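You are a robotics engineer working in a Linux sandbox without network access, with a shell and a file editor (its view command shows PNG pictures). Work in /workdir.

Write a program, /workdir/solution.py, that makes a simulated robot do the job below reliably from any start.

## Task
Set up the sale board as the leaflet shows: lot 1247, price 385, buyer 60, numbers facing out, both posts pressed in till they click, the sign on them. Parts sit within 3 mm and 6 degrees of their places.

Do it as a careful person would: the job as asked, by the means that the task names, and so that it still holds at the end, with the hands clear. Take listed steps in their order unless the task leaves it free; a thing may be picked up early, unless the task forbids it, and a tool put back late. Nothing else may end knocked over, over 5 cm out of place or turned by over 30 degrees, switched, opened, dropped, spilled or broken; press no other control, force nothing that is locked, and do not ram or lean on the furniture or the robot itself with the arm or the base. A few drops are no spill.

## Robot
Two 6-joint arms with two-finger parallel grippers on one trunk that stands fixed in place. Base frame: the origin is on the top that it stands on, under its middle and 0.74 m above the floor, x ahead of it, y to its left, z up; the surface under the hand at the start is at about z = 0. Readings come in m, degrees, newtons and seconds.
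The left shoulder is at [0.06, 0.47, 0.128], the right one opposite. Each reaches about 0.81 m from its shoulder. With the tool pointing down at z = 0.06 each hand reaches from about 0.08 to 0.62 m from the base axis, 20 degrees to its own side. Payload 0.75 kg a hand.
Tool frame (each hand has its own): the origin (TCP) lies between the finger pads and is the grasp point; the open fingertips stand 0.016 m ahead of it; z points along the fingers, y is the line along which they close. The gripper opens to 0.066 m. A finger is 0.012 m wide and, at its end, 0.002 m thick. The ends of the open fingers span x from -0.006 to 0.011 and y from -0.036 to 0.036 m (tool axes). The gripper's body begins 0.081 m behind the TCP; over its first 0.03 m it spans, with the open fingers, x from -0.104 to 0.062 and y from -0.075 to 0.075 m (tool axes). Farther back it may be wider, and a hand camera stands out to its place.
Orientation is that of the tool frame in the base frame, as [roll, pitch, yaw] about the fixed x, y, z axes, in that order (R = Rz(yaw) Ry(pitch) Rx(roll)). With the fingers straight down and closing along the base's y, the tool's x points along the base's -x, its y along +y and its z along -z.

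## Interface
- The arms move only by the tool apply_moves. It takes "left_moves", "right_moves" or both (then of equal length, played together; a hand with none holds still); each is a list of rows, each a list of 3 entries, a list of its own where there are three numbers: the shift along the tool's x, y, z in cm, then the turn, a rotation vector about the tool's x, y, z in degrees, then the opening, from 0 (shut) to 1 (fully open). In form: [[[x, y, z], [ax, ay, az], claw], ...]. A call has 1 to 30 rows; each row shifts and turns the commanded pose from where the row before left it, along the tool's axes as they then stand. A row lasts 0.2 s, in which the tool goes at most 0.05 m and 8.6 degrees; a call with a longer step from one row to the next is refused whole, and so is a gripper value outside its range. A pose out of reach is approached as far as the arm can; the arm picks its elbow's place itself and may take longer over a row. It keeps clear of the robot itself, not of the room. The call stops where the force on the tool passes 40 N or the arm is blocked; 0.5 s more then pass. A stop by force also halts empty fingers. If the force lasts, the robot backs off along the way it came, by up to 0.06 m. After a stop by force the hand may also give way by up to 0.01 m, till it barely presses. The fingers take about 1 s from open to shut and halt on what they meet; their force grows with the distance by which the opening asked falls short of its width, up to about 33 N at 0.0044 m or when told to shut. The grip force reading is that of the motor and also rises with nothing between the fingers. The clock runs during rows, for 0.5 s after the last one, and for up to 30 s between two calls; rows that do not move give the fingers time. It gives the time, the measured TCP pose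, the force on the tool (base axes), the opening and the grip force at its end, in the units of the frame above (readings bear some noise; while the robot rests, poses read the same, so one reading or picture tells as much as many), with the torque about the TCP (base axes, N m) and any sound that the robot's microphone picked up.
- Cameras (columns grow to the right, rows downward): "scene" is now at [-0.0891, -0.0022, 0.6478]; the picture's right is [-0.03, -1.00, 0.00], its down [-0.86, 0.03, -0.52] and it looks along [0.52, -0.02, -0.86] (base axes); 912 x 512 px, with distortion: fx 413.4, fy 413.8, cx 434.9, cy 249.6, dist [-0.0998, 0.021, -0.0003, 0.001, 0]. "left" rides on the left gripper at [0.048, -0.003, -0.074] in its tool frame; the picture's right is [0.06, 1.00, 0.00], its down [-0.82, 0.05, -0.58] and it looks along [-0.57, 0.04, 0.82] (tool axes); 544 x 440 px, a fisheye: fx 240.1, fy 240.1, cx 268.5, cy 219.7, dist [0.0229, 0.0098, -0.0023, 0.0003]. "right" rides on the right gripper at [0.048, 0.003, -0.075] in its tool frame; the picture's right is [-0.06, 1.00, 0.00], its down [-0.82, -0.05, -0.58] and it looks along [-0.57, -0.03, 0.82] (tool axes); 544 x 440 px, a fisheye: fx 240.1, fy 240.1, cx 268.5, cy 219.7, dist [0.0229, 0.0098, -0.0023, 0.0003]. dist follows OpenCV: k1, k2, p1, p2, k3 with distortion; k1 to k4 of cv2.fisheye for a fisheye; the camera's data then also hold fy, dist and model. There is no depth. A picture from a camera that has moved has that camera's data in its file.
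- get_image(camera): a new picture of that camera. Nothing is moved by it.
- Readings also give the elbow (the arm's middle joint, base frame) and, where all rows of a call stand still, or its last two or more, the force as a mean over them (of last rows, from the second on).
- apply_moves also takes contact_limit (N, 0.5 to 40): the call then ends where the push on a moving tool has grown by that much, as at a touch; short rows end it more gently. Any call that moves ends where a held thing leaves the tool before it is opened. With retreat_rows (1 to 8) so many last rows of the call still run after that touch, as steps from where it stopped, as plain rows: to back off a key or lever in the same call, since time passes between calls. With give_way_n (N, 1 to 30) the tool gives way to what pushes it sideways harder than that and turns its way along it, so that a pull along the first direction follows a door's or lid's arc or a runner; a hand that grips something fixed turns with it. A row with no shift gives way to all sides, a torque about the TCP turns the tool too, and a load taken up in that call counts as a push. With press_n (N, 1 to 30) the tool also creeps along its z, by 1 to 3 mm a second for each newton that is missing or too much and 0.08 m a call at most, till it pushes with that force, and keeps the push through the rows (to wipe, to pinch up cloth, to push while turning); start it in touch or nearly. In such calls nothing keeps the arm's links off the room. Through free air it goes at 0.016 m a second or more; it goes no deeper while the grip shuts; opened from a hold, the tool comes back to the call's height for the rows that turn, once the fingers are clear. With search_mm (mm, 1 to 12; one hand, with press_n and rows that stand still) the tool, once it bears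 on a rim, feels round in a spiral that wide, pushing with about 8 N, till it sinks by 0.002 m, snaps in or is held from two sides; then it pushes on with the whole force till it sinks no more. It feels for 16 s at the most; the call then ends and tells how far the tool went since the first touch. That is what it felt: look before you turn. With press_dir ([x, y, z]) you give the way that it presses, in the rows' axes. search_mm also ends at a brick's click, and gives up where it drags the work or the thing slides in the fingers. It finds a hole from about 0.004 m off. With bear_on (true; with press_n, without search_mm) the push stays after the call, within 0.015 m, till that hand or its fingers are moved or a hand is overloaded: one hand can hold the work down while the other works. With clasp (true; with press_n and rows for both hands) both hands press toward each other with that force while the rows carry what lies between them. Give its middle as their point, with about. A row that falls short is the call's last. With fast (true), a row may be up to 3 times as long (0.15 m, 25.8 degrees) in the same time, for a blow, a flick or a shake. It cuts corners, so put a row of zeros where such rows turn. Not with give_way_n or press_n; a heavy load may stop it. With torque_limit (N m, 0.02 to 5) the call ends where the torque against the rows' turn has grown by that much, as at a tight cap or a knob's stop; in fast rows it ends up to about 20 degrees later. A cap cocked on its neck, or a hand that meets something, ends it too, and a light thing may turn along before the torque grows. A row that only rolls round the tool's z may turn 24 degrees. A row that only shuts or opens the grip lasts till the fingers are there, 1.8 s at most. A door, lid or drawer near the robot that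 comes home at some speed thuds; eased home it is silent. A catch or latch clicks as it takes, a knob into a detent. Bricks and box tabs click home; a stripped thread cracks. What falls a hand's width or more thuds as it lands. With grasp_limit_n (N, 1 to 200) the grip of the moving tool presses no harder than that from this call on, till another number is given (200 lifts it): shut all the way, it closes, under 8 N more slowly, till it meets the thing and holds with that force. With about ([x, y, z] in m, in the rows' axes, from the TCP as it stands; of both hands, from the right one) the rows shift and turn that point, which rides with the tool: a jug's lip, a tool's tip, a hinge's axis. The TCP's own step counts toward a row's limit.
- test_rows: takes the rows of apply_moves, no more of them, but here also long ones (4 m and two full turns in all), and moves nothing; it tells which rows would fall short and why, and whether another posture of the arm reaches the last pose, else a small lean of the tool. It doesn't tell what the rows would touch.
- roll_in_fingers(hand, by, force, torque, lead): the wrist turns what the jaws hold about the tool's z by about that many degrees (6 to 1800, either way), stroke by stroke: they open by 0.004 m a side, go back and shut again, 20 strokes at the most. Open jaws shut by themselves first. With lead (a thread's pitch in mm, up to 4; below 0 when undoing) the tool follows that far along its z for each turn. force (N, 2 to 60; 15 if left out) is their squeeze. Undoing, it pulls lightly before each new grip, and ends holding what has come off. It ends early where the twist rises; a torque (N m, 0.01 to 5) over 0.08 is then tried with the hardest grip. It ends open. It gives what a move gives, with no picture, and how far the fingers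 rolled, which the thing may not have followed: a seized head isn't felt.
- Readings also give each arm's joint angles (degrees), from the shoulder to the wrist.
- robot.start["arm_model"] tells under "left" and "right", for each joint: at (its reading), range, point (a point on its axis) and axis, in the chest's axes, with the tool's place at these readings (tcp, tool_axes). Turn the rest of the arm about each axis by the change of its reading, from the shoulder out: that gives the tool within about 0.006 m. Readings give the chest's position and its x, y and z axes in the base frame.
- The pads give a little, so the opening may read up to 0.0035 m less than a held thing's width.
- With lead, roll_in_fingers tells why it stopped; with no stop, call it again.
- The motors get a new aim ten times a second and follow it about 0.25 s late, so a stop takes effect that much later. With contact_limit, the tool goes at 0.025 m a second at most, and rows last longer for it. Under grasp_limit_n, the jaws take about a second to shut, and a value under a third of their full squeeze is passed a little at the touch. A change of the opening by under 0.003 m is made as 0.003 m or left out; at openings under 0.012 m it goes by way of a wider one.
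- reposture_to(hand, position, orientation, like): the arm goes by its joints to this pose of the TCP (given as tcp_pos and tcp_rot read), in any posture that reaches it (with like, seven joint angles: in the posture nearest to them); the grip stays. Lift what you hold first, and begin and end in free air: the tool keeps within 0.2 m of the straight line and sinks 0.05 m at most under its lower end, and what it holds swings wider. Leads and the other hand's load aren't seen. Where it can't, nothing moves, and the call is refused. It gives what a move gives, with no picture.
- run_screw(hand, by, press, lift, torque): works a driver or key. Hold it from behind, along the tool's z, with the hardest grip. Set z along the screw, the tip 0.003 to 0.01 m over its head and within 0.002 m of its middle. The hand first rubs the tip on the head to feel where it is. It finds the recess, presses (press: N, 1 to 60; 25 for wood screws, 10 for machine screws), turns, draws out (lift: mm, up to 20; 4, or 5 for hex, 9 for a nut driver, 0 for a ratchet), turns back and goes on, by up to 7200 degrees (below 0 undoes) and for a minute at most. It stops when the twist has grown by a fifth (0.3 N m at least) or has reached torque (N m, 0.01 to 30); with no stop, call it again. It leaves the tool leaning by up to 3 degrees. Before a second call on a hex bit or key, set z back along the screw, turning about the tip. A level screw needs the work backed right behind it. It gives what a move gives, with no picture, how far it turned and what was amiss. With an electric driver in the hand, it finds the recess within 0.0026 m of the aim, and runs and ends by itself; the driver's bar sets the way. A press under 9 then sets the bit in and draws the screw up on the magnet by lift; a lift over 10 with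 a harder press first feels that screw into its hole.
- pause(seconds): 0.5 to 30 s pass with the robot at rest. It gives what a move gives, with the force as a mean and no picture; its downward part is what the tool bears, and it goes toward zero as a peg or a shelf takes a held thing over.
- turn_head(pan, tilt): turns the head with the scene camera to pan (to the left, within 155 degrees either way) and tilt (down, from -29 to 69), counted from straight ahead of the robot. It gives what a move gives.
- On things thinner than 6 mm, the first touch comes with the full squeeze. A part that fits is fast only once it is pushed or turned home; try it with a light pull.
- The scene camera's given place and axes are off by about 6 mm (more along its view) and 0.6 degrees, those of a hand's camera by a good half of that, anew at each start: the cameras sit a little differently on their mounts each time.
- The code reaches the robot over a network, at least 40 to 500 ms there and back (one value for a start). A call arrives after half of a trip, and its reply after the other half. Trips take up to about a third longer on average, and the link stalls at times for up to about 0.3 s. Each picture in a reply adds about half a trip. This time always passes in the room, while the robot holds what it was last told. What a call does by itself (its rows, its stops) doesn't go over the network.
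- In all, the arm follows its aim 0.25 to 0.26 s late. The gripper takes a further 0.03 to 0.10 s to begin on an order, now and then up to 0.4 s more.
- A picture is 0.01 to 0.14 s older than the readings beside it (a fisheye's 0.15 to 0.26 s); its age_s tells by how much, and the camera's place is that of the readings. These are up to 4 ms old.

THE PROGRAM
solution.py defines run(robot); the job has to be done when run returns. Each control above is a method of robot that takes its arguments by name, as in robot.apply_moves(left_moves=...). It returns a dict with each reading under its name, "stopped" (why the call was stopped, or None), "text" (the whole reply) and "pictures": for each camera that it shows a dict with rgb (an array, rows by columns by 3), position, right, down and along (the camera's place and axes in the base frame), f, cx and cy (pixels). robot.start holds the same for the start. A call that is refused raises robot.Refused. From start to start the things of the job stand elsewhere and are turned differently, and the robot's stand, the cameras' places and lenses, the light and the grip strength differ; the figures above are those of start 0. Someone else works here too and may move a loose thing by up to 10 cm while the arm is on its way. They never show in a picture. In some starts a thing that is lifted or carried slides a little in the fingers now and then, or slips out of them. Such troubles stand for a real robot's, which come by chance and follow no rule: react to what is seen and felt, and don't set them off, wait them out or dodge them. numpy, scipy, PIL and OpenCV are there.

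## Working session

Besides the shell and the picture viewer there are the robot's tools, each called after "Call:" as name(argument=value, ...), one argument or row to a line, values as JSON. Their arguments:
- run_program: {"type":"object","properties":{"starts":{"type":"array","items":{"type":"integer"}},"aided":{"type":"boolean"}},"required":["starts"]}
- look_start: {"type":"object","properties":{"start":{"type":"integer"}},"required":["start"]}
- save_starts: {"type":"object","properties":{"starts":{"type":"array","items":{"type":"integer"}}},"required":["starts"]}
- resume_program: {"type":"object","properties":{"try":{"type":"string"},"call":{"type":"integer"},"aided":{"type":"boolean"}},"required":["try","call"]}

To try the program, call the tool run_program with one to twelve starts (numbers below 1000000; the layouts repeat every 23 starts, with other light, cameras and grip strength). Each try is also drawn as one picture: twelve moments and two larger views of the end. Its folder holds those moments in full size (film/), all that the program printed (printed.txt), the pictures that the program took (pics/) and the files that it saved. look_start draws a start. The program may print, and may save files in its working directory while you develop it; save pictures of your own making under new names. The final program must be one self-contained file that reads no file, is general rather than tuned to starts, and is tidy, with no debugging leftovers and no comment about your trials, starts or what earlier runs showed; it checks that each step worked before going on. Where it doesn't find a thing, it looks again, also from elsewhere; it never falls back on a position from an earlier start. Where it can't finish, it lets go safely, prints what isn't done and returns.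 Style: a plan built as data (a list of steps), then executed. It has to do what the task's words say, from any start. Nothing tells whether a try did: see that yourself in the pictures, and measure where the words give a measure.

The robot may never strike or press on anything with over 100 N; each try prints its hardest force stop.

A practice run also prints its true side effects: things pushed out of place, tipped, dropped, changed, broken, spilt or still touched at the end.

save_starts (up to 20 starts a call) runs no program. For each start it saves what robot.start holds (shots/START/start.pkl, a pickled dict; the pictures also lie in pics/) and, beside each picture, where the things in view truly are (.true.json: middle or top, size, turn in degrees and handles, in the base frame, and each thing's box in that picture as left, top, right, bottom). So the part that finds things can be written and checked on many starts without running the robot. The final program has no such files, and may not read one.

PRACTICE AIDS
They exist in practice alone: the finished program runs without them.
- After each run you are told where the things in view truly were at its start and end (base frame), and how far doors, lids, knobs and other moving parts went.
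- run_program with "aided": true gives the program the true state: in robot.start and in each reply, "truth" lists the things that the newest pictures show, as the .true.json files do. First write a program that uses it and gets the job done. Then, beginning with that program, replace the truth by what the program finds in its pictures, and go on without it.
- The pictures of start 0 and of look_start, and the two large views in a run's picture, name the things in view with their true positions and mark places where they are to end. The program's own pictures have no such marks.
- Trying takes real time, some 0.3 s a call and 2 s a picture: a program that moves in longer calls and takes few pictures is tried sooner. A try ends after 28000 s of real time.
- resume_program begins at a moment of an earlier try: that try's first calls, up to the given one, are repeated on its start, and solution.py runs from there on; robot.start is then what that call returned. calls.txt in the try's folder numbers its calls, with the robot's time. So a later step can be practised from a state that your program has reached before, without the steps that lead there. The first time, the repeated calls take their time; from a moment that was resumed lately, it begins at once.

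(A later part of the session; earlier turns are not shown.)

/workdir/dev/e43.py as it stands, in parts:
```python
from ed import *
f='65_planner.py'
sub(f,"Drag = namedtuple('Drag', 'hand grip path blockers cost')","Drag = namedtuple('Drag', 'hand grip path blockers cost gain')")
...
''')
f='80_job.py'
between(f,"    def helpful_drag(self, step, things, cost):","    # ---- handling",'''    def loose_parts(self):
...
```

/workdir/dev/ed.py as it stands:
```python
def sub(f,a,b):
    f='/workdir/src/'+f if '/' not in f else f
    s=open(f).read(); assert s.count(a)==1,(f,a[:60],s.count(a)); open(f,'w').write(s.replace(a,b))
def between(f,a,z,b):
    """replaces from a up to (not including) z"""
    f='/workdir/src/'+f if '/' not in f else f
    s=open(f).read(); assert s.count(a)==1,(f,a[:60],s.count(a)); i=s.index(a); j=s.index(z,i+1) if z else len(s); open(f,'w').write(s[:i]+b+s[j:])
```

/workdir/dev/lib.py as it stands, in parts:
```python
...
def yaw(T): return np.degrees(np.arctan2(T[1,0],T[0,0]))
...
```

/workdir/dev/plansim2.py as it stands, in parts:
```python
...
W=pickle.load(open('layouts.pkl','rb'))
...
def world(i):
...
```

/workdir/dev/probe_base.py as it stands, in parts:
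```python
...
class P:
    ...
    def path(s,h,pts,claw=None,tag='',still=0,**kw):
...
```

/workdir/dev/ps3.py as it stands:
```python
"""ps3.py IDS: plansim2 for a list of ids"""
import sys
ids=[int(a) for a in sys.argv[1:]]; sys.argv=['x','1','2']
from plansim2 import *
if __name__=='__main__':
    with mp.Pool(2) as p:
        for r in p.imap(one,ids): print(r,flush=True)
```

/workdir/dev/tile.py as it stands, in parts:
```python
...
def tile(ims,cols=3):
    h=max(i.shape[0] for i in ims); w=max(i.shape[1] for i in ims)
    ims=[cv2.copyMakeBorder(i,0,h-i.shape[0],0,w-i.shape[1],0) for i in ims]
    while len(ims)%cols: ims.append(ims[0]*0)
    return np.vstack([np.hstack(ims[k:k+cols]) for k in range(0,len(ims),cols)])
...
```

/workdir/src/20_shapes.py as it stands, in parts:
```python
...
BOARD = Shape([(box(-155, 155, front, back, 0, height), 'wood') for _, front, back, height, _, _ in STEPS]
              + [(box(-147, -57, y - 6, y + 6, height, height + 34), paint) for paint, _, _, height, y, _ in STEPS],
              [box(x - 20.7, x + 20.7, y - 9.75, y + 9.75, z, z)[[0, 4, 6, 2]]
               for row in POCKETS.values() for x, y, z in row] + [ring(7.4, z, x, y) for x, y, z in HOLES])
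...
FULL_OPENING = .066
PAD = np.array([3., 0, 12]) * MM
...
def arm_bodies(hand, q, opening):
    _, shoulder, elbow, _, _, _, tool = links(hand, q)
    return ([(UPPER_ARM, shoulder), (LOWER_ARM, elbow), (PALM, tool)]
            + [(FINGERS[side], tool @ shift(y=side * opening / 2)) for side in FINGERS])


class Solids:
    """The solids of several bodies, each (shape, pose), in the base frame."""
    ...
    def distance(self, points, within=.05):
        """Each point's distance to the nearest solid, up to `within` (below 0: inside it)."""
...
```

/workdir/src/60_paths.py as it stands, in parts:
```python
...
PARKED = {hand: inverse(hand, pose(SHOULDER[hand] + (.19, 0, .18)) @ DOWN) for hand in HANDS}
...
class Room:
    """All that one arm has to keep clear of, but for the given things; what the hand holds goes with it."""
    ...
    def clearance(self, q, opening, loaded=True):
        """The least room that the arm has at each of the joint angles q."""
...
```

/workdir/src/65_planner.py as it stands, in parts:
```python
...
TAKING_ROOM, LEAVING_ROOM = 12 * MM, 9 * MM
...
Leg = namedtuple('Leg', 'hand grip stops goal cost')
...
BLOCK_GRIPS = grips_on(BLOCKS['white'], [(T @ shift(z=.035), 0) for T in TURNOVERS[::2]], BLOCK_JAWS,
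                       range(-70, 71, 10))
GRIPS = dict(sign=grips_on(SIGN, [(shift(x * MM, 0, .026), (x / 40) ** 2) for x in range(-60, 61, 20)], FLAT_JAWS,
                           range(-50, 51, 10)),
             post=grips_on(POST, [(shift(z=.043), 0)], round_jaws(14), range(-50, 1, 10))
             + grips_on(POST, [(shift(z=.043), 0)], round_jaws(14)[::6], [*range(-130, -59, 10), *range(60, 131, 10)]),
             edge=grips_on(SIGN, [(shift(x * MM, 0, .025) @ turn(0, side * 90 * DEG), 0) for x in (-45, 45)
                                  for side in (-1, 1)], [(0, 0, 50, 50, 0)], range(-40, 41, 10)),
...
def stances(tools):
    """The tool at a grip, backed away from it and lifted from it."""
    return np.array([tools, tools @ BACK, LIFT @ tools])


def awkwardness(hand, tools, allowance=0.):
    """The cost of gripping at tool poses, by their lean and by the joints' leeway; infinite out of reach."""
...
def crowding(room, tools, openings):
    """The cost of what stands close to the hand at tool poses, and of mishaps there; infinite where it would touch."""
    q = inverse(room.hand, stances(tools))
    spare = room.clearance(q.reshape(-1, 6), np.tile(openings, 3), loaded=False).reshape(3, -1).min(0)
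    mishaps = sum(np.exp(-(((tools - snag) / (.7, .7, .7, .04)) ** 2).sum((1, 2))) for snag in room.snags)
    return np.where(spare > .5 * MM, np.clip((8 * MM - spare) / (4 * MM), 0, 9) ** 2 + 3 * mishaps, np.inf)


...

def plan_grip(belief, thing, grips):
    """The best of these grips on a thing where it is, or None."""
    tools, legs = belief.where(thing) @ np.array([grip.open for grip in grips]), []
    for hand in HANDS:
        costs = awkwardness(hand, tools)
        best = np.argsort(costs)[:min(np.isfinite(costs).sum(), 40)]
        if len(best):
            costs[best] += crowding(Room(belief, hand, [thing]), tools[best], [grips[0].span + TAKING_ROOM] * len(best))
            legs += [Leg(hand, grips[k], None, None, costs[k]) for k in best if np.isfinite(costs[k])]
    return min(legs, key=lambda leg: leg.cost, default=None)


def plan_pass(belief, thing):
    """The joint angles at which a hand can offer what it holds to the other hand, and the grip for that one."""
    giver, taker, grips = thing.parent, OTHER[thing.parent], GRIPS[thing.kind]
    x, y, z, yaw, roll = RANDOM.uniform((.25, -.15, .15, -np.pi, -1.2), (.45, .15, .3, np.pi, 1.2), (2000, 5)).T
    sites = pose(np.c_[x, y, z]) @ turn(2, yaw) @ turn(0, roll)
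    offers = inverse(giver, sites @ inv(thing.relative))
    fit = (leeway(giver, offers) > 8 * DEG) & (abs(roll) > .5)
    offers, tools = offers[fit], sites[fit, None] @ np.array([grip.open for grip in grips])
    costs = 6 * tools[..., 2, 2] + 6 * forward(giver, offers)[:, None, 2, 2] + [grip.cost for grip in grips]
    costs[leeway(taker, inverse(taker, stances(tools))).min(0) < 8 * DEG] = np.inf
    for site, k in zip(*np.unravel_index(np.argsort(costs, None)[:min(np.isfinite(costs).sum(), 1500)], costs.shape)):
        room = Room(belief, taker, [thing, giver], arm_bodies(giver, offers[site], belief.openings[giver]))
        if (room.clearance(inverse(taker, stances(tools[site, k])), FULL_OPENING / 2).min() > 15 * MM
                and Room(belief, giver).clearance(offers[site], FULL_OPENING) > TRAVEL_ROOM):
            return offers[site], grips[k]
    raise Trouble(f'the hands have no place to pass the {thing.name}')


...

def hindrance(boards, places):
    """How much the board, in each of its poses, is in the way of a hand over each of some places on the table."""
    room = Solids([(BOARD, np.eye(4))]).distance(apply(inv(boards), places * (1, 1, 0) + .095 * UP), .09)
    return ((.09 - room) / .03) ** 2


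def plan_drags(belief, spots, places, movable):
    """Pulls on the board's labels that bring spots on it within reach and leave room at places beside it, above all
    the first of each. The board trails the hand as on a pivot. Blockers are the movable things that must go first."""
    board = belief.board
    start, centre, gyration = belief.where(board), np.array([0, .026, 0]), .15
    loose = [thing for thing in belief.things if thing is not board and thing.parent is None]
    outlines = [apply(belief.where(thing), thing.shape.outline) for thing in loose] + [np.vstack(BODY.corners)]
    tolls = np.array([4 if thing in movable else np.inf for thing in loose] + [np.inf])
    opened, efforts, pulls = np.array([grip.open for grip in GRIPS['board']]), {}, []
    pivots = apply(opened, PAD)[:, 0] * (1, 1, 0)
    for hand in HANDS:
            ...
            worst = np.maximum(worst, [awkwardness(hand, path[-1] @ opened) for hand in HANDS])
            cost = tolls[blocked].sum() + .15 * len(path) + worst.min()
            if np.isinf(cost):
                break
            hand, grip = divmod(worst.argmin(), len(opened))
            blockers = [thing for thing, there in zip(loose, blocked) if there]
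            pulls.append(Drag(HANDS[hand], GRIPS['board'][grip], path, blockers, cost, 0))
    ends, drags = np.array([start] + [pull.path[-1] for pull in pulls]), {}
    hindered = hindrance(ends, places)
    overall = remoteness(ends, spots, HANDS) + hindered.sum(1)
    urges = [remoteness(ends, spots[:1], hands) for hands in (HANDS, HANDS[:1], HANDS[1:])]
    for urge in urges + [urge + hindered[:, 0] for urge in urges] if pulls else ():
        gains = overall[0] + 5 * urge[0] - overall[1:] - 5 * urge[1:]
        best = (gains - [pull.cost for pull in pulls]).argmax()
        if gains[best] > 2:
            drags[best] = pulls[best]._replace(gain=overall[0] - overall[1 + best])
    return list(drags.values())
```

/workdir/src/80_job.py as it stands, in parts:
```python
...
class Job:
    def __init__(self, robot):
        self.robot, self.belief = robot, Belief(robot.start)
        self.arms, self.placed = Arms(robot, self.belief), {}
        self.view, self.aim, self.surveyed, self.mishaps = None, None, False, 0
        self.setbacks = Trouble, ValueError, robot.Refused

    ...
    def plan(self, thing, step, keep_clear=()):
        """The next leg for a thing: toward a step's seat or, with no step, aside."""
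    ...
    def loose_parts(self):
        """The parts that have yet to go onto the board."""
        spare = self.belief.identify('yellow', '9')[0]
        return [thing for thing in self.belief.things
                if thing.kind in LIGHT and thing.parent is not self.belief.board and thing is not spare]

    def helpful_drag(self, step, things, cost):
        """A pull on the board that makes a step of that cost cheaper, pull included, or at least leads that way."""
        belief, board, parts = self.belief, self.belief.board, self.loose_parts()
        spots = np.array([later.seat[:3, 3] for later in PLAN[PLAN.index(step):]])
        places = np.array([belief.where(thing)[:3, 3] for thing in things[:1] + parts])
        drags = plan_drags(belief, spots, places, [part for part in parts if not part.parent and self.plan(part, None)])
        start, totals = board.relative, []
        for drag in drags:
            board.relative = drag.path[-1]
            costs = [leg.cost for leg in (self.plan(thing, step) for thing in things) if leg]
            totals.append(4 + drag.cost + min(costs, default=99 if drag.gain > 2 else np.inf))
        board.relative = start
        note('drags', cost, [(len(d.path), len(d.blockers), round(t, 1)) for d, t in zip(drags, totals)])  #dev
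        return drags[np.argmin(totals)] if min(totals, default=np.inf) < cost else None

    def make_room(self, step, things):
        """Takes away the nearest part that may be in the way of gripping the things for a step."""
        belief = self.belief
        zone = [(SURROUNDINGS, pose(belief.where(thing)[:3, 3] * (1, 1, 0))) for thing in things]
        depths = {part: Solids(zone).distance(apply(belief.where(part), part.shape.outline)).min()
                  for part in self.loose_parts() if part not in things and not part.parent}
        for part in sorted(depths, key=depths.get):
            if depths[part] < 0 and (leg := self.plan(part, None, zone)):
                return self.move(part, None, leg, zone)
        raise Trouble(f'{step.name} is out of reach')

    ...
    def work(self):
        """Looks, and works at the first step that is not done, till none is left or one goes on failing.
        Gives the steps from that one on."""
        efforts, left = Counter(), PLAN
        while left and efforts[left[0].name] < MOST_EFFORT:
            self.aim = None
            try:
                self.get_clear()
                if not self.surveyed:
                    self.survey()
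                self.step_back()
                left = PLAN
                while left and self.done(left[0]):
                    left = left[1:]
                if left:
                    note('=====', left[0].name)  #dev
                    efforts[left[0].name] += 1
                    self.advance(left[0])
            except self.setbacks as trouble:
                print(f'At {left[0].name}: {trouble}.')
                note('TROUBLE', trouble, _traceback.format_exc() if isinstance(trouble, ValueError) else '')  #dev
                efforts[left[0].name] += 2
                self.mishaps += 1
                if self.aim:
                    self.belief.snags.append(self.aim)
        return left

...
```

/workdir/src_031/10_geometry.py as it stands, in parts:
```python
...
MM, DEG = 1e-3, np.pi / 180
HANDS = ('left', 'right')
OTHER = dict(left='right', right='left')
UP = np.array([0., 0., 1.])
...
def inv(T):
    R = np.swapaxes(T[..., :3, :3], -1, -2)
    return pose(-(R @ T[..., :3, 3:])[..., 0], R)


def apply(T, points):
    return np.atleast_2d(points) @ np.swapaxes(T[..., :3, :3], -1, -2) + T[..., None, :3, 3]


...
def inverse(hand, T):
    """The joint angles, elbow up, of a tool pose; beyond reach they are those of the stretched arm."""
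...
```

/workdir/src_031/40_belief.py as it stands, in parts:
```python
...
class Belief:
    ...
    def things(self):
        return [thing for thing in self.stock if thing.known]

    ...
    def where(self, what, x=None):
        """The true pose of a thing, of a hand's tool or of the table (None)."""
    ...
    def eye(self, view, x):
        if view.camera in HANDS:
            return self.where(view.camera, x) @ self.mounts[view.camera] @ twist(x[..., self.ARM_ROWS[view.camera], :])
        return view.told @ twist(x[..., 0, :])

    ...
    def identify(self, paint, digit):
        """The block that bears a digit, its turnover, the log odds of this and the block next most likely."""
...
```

View /workdir/dev/v.png

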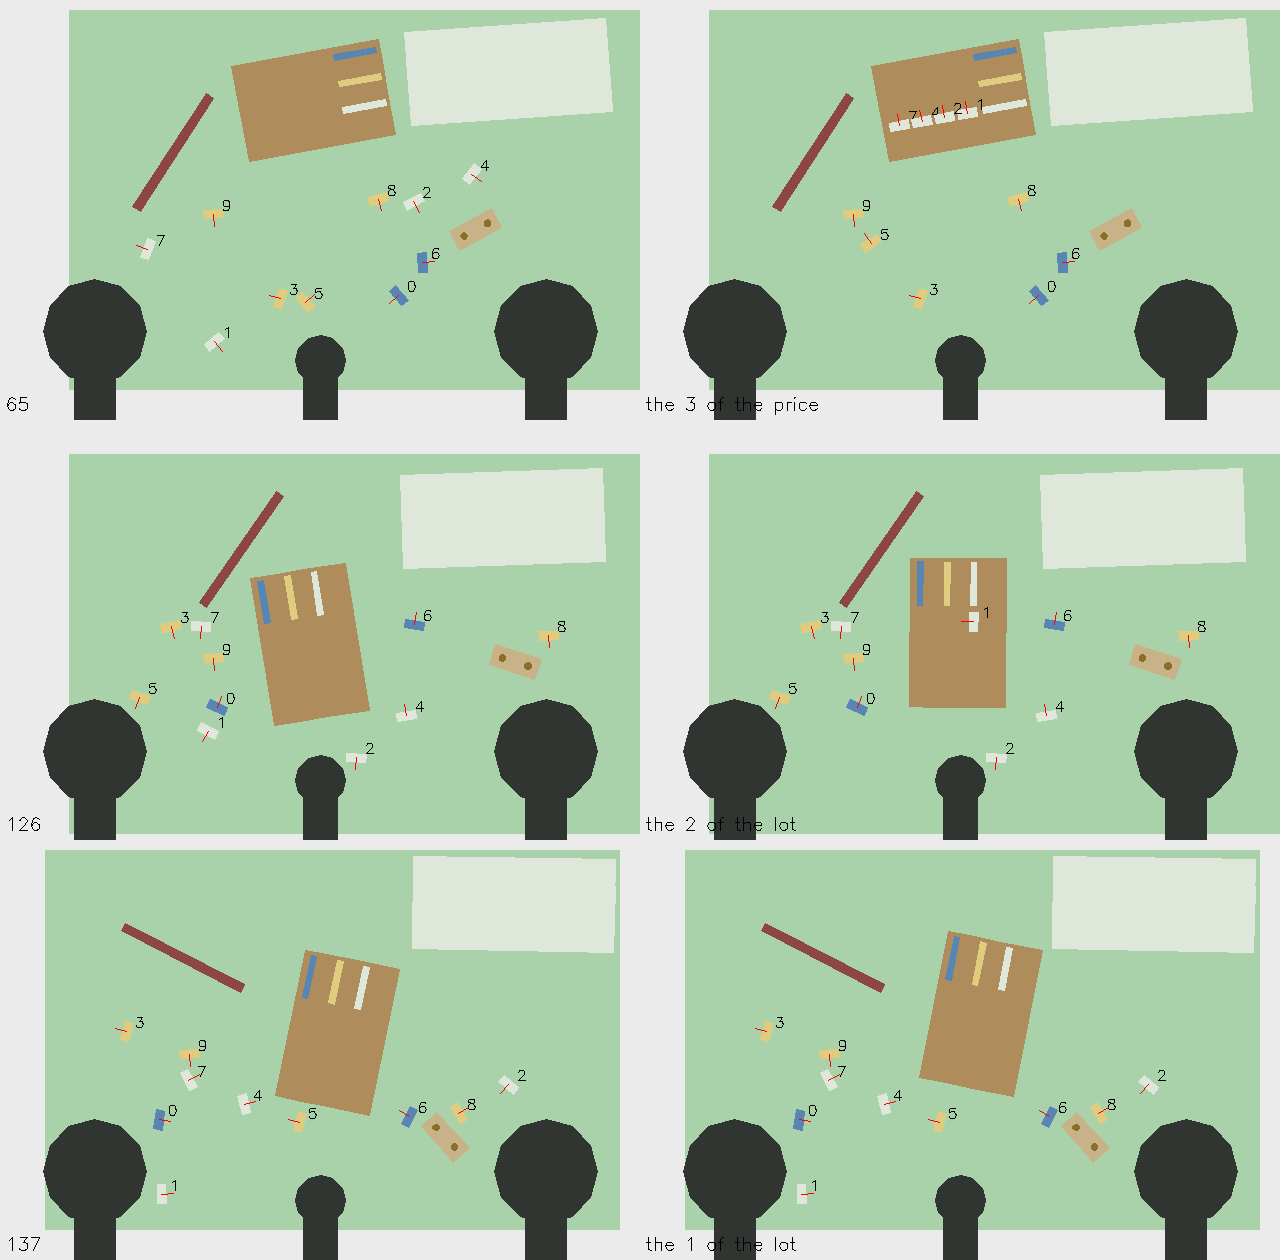

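```bash
cd /workdir/dev && export OMP_NUM_THREADS=1 && cat > t_65.py <<'EOF'
import sys; sys.argv=['x','1','2']
from plansim2 import *
b=world(65); start=b.where(b.board); opened=np.array([g.open for g in GRIPS['board']])
for h in HANDS:
    e=awkwardness(h,start@opened); k=np.flatnonzero(np.isfinite(e))
    print(h,k,e[k].round(1))
    if len(k):
        r=Room(b,h); q=inverse(h,stances(start@opened[k])); print((r.clearance(q.reshape(-1,6),np.full(3*len(k),.026),False).reshape(3,-1)*1e3).round())
print(apply(start,apply(opened,PAD)[:,0])[::11].round(3), [ (i,W[i]['board'][:2,3].round(2).tolist(),round(yaw(W[i]['board']))) for i in range(23) if W[i]['board'][0,3]>.42])
for n,d in((126,'2'),(117,'4')):
    b=world(n); t=b.identify('white',d)[0]; T=b.where(t); gs=BLOCK_GRIPS; tools=T@np.array([g.open for g in gs]); sp=np.array([g.span for g in gs])+TAKING_ROOM
    for h,o in OTHER.items():
        k=np.flatnonzero(np.isfinite(awkwardness(h,tools)))
        if not len(k): continue
        for name,wo in(('all',[]),('noboard',[b.board]),('noholder',b.stock[3:6]),('nothing',b.things)):
            r=Room(b,h,[t,o,*wo],arm_bodies(o,PARKED[o],FULL_OPENING)); q=inverse(h,stances(tools[k]))
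            c=r.clearance(q.reshape(-1,6),np.tile(sp[k],3),False).reshape(3,-1)
            j=c.min(0).argmax(); print(n,h,name,len(k),(c[:,j]*1e3).round(),sp[k[j]],np.arccos(-tools[k[j],2,2])/DEG)
EOF
timeout 500 python t_65.py
```

```text
left [] []
right [ 0  1 19 20] [2.8 1.8 1.8 2.8]
[[-11.  -1.  -6.  -9.]
 [ -7.  -4.  -5.  -9.]
 [  0.   9.  -6.  -6.]]
[[ 0.53 -0.09  0.12]
 [ 0.53 -0.09  0.12]
 [ 0.58 -0.07  0.08]
 [ 0.58 -0.07  0.08]
 [ 0.64 -0.07  0.04]] [(4, [0.54, -0.02], -1), (5, [0.44, 0.04], -168), (9, [0.45, 0.01], -2)]
126 left all 7 [-26. -30. -15.] 0.055999999999999994 50.00000000000001
126 left noboard 7 [ 5. 25. 27.] 0.055999999999999994 59.99999999999999
126 left noholder 7 [-26. -30. -15.] 0.055999999999999994 50.00000000000001
126 left nothing 7 [ 9. 28. 27.] 0.052000000000000005 49.999999999999986
126 right all 22 [-12.  -3.   8.] 0.055999999999999994 40.000000000000014
126 right noboard 22 [21. 28. 28.] 0.055999999999999994 40.000000000000014
126 right noholder 22 [-12.  -3.   8.] 0.055999999999999994 40.000000000000014
126 right nothing 22 [21. 28. 27.] 0.055999999999999994 59.99999999999999
117 right all 131 [-2.  1.  7.] 0.030000000000000002 30.000000000000004
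117 right noboard 131 [-2.  1.  7.] 0.030000000000000002 30.000000000000004
117 right noholder 131 [19. 28. 26.] 0.038000000000000006 40.000000000000014
117 right nothing 131 [28. 28. 28.] 0.055999999999999994 39.99999999999999
```

```bash
cd /workdir/dev && export OMP_NUM_THREADS=1 && cat > e44.py <<'EOF'
from ed import *
f='65_planner.py'
between(f,"def plan_grip(belief, thing, grips):","def plan_pass(",'''def plan_grip(belief, thing, grips, without=()):
    """The best of these grips on a thing where it is, as if some other things were not there; or None."""
    opened, _, spans, _, extras = (np.array(column) for column in zip(*grips))
    tools, legs = belief.where(thing) @ opened, []
    for hand in HANDS:
        costs = awkwardness(hand, tools) + extras
        best = np.argsort(costs)[:min(np.isfinite(costs).sum(), 100)]
        if len(best):
            costs[best] += crowding(Room(belief, hand, [thing, *without]), tools[best], spans[best] + TAKING_ROOM)
            legs += [Leg(hand, grips[k], None, None, costs[k]) for k in best if np.isfinite(costs[k])]
    return min(legs, key=lambda leg: leg.cost, default=None)


''')
between(f,"def hindrance(boards, places):","def plan_drags(",'''def hindrance(boards, palms):
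    """How much the board, in each of its poses, is in the way of a hand with its palm at each of some places."""
    return ((.1 - Solids([(BOARD, np.eye(4))]).distance(apply(inv(boards), palms), .1)) / .04) ** 2


''')
sub(f,'''def plan_drags(belief, spots, places, movable):
    """Pulls on the board's labels that bring spots on it within reach and leave room at places beside it, above all
    the first of each.''','''def plan_drags(belief, spots, palms, movable):
    """Pulls on the board's labels that bring spots on it within reach and leave room for palms beside it, above all
    the first of each.''')
sub(f,"hindered = hindrance(ends, places)","hindered = hindrance(ends, palms)")
sub(f,"[urge + hindered[:, 0] for urge in urges]","[urge + 3 * hindered[:, 0] for urge in urges]")
f='80_job.py'
sub(f,'''        places = np.array([belief.where(thing)[:3, 3] for thing in things[:1] + parts])
        drags = plan_drags(belief, spots, places, [part for part in parts if not part.parent and self.plan(part, None)])
''','''        palms = np.array([belief.where(thing)[:3, 3] + .1 * UP for thing in things[:1] + parts])
        if leg := plan_grip(belief, things[0], GRIPS[step.kind], [board]):
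            palms[0] = apply(belief.where(things[0]) @ leg.grip.open, -.06 * UP)
        drags = plan_drags(belief, spots, palms, [part for part in parts if not part.parent and self.plan(part, None)])
''')
sub(f,"for part in self.loose_parts() if part not in things and not part.parent}","for part in self.loose_parts() if part not in things}")
EOF
python e44.py; timeout 560 python ps3.py 126 117 4 9 2 34 85 89 105 123 142 144 145 157 181 169 | cut -c1-230
```

```text
126 ok    42s w14 l5,l1 | DRAG12,r10,r0 | r1 | l0 | l2 | r4 | l8,l2 | r14,l1 | l1 | r1,P0 | r0,P0 | DRAG14,l1
117 ok    62s w 8 l5,r0 | r0 | aside,l0,DRAG11,DRAG2,aside,r5,r8,r0 | l2 | l1 | r6,r2 | l7 | r3 | l2 | r1,P0 | l2,P0 | DRAG18,l0
  4 ok    38s w12 l4 | aside,l0,aside,l0,DRAG21,r5 | r12,l3 | l3 | DRAG5,l5 | r2 | l7,r2 | r2 | l7,r1 | r2,P0 | r9,l1,P1 | l0
  9 ok    38s w14 l5,l0 | r9,l3 | aside,l1,aside,l0,DRAG17,r5 | l0 | l1 | r14,r2 | l3 | r2 | l9,r1 | r2,P0 | r9,l1,P0 | l0
  2 ok    51s w16 l8,l0 | r0 | r0 | l0 | l1 | r16,l1 | l10,l1 | l16,l1 | l3 | r1,P1 | r0,P0 | DRAG19,l0
 34 ok    24s w10 l1 | r0 | r2 | l0 | l2 | r2 | DRAG11,l8 | r2 | l10,l3 | r0,P0 | r0,P0 | l3
 85 ok    22s w 7 l2 | r0 | DRAG5,r5 | l1 | l2 | r7,r3 | l1 | r7,r3 | l2 | r0,P0 | r1,P0 | l1
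 89 ok    21s w10 l5,r0 | r1 | r1 | l2 | l2 | DRAG10,r10,l1 | l2 | r7,l3 | l1 | r0,P0 | r2,P0 | l1
105 ok    21s w 9 DRAG9,r3 | r3 | r0 | l0 | l2 | r1 | l2 | r3 | l1 | r0,P0 | r0,P0 | l9,r2
123 ok    26s w 9 l9,l0 | r1 | DRAG7,r3 | l0 | l2 | r7,l2 | l1 | r7,l3 | l1 | r1,P0 | r7,P0 | l0
142 FAIL  44s w 9 l1 | DRAG11,l9,l0 | l6 | aside,l0,T:out of reach,T:out of reach,T:out of reach,T:out of reach
144 ok    20s w16 l8,l1 | DRAG5,r2 | r0 | l16,l0 | l1 | r3 | l1 | r3 | l2 | r0,P0 | r1,P0 | l2
145 ok    26s w10 l2 | DRAG10,l7,l0 | r1 | l10,l0 | l6,l1 | r9,l5 | l4 | r10,l4 | l1 | r1,P0 | r1,P0 | l3
157 ok    35s w 9 l5 | r0 | r0 | DRAG5,l7,l0 | l8,r3 | r5 | l6,l2 | r9,r1 | l2 | r0,P0 | r0,P0 | l3
181 ok    43s w10 l1 | r5,l1 | r7,l3 | aside,r0,aside,r0,aside,l0,DRAG17,l1 | r1 | r2 | l2 | r6 | DRAG6,l10,r2 | r3,P0 | r8,l1,P0 | l0
169 ok    30s w11 l0 | DRAG8,r6 | r5,r1 | l2 | l2 | r11,r3 | l2 | r11,r3 | l2 | r0,P0 | r1,P0 | l0
```

```bash
cd /workdir && python - <<'EOF'
import sys; sys.path.insert(0,'dev')
from ed import *
sub('80_job.py',"self.setbacks = Trouble, ValueError, robot.Refused","self.setbacks = Trouble, ValueError, IndexError, robot.Refused")
sub('80_job.py',"if isinstance(trouble, ValueError) else","if isinstance(trouble, (ValueError, IndexError)) else")
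EOF
python dev/build.py && rm -rf src_032 && cp -r src src_032
```

```text
2117 lines
```

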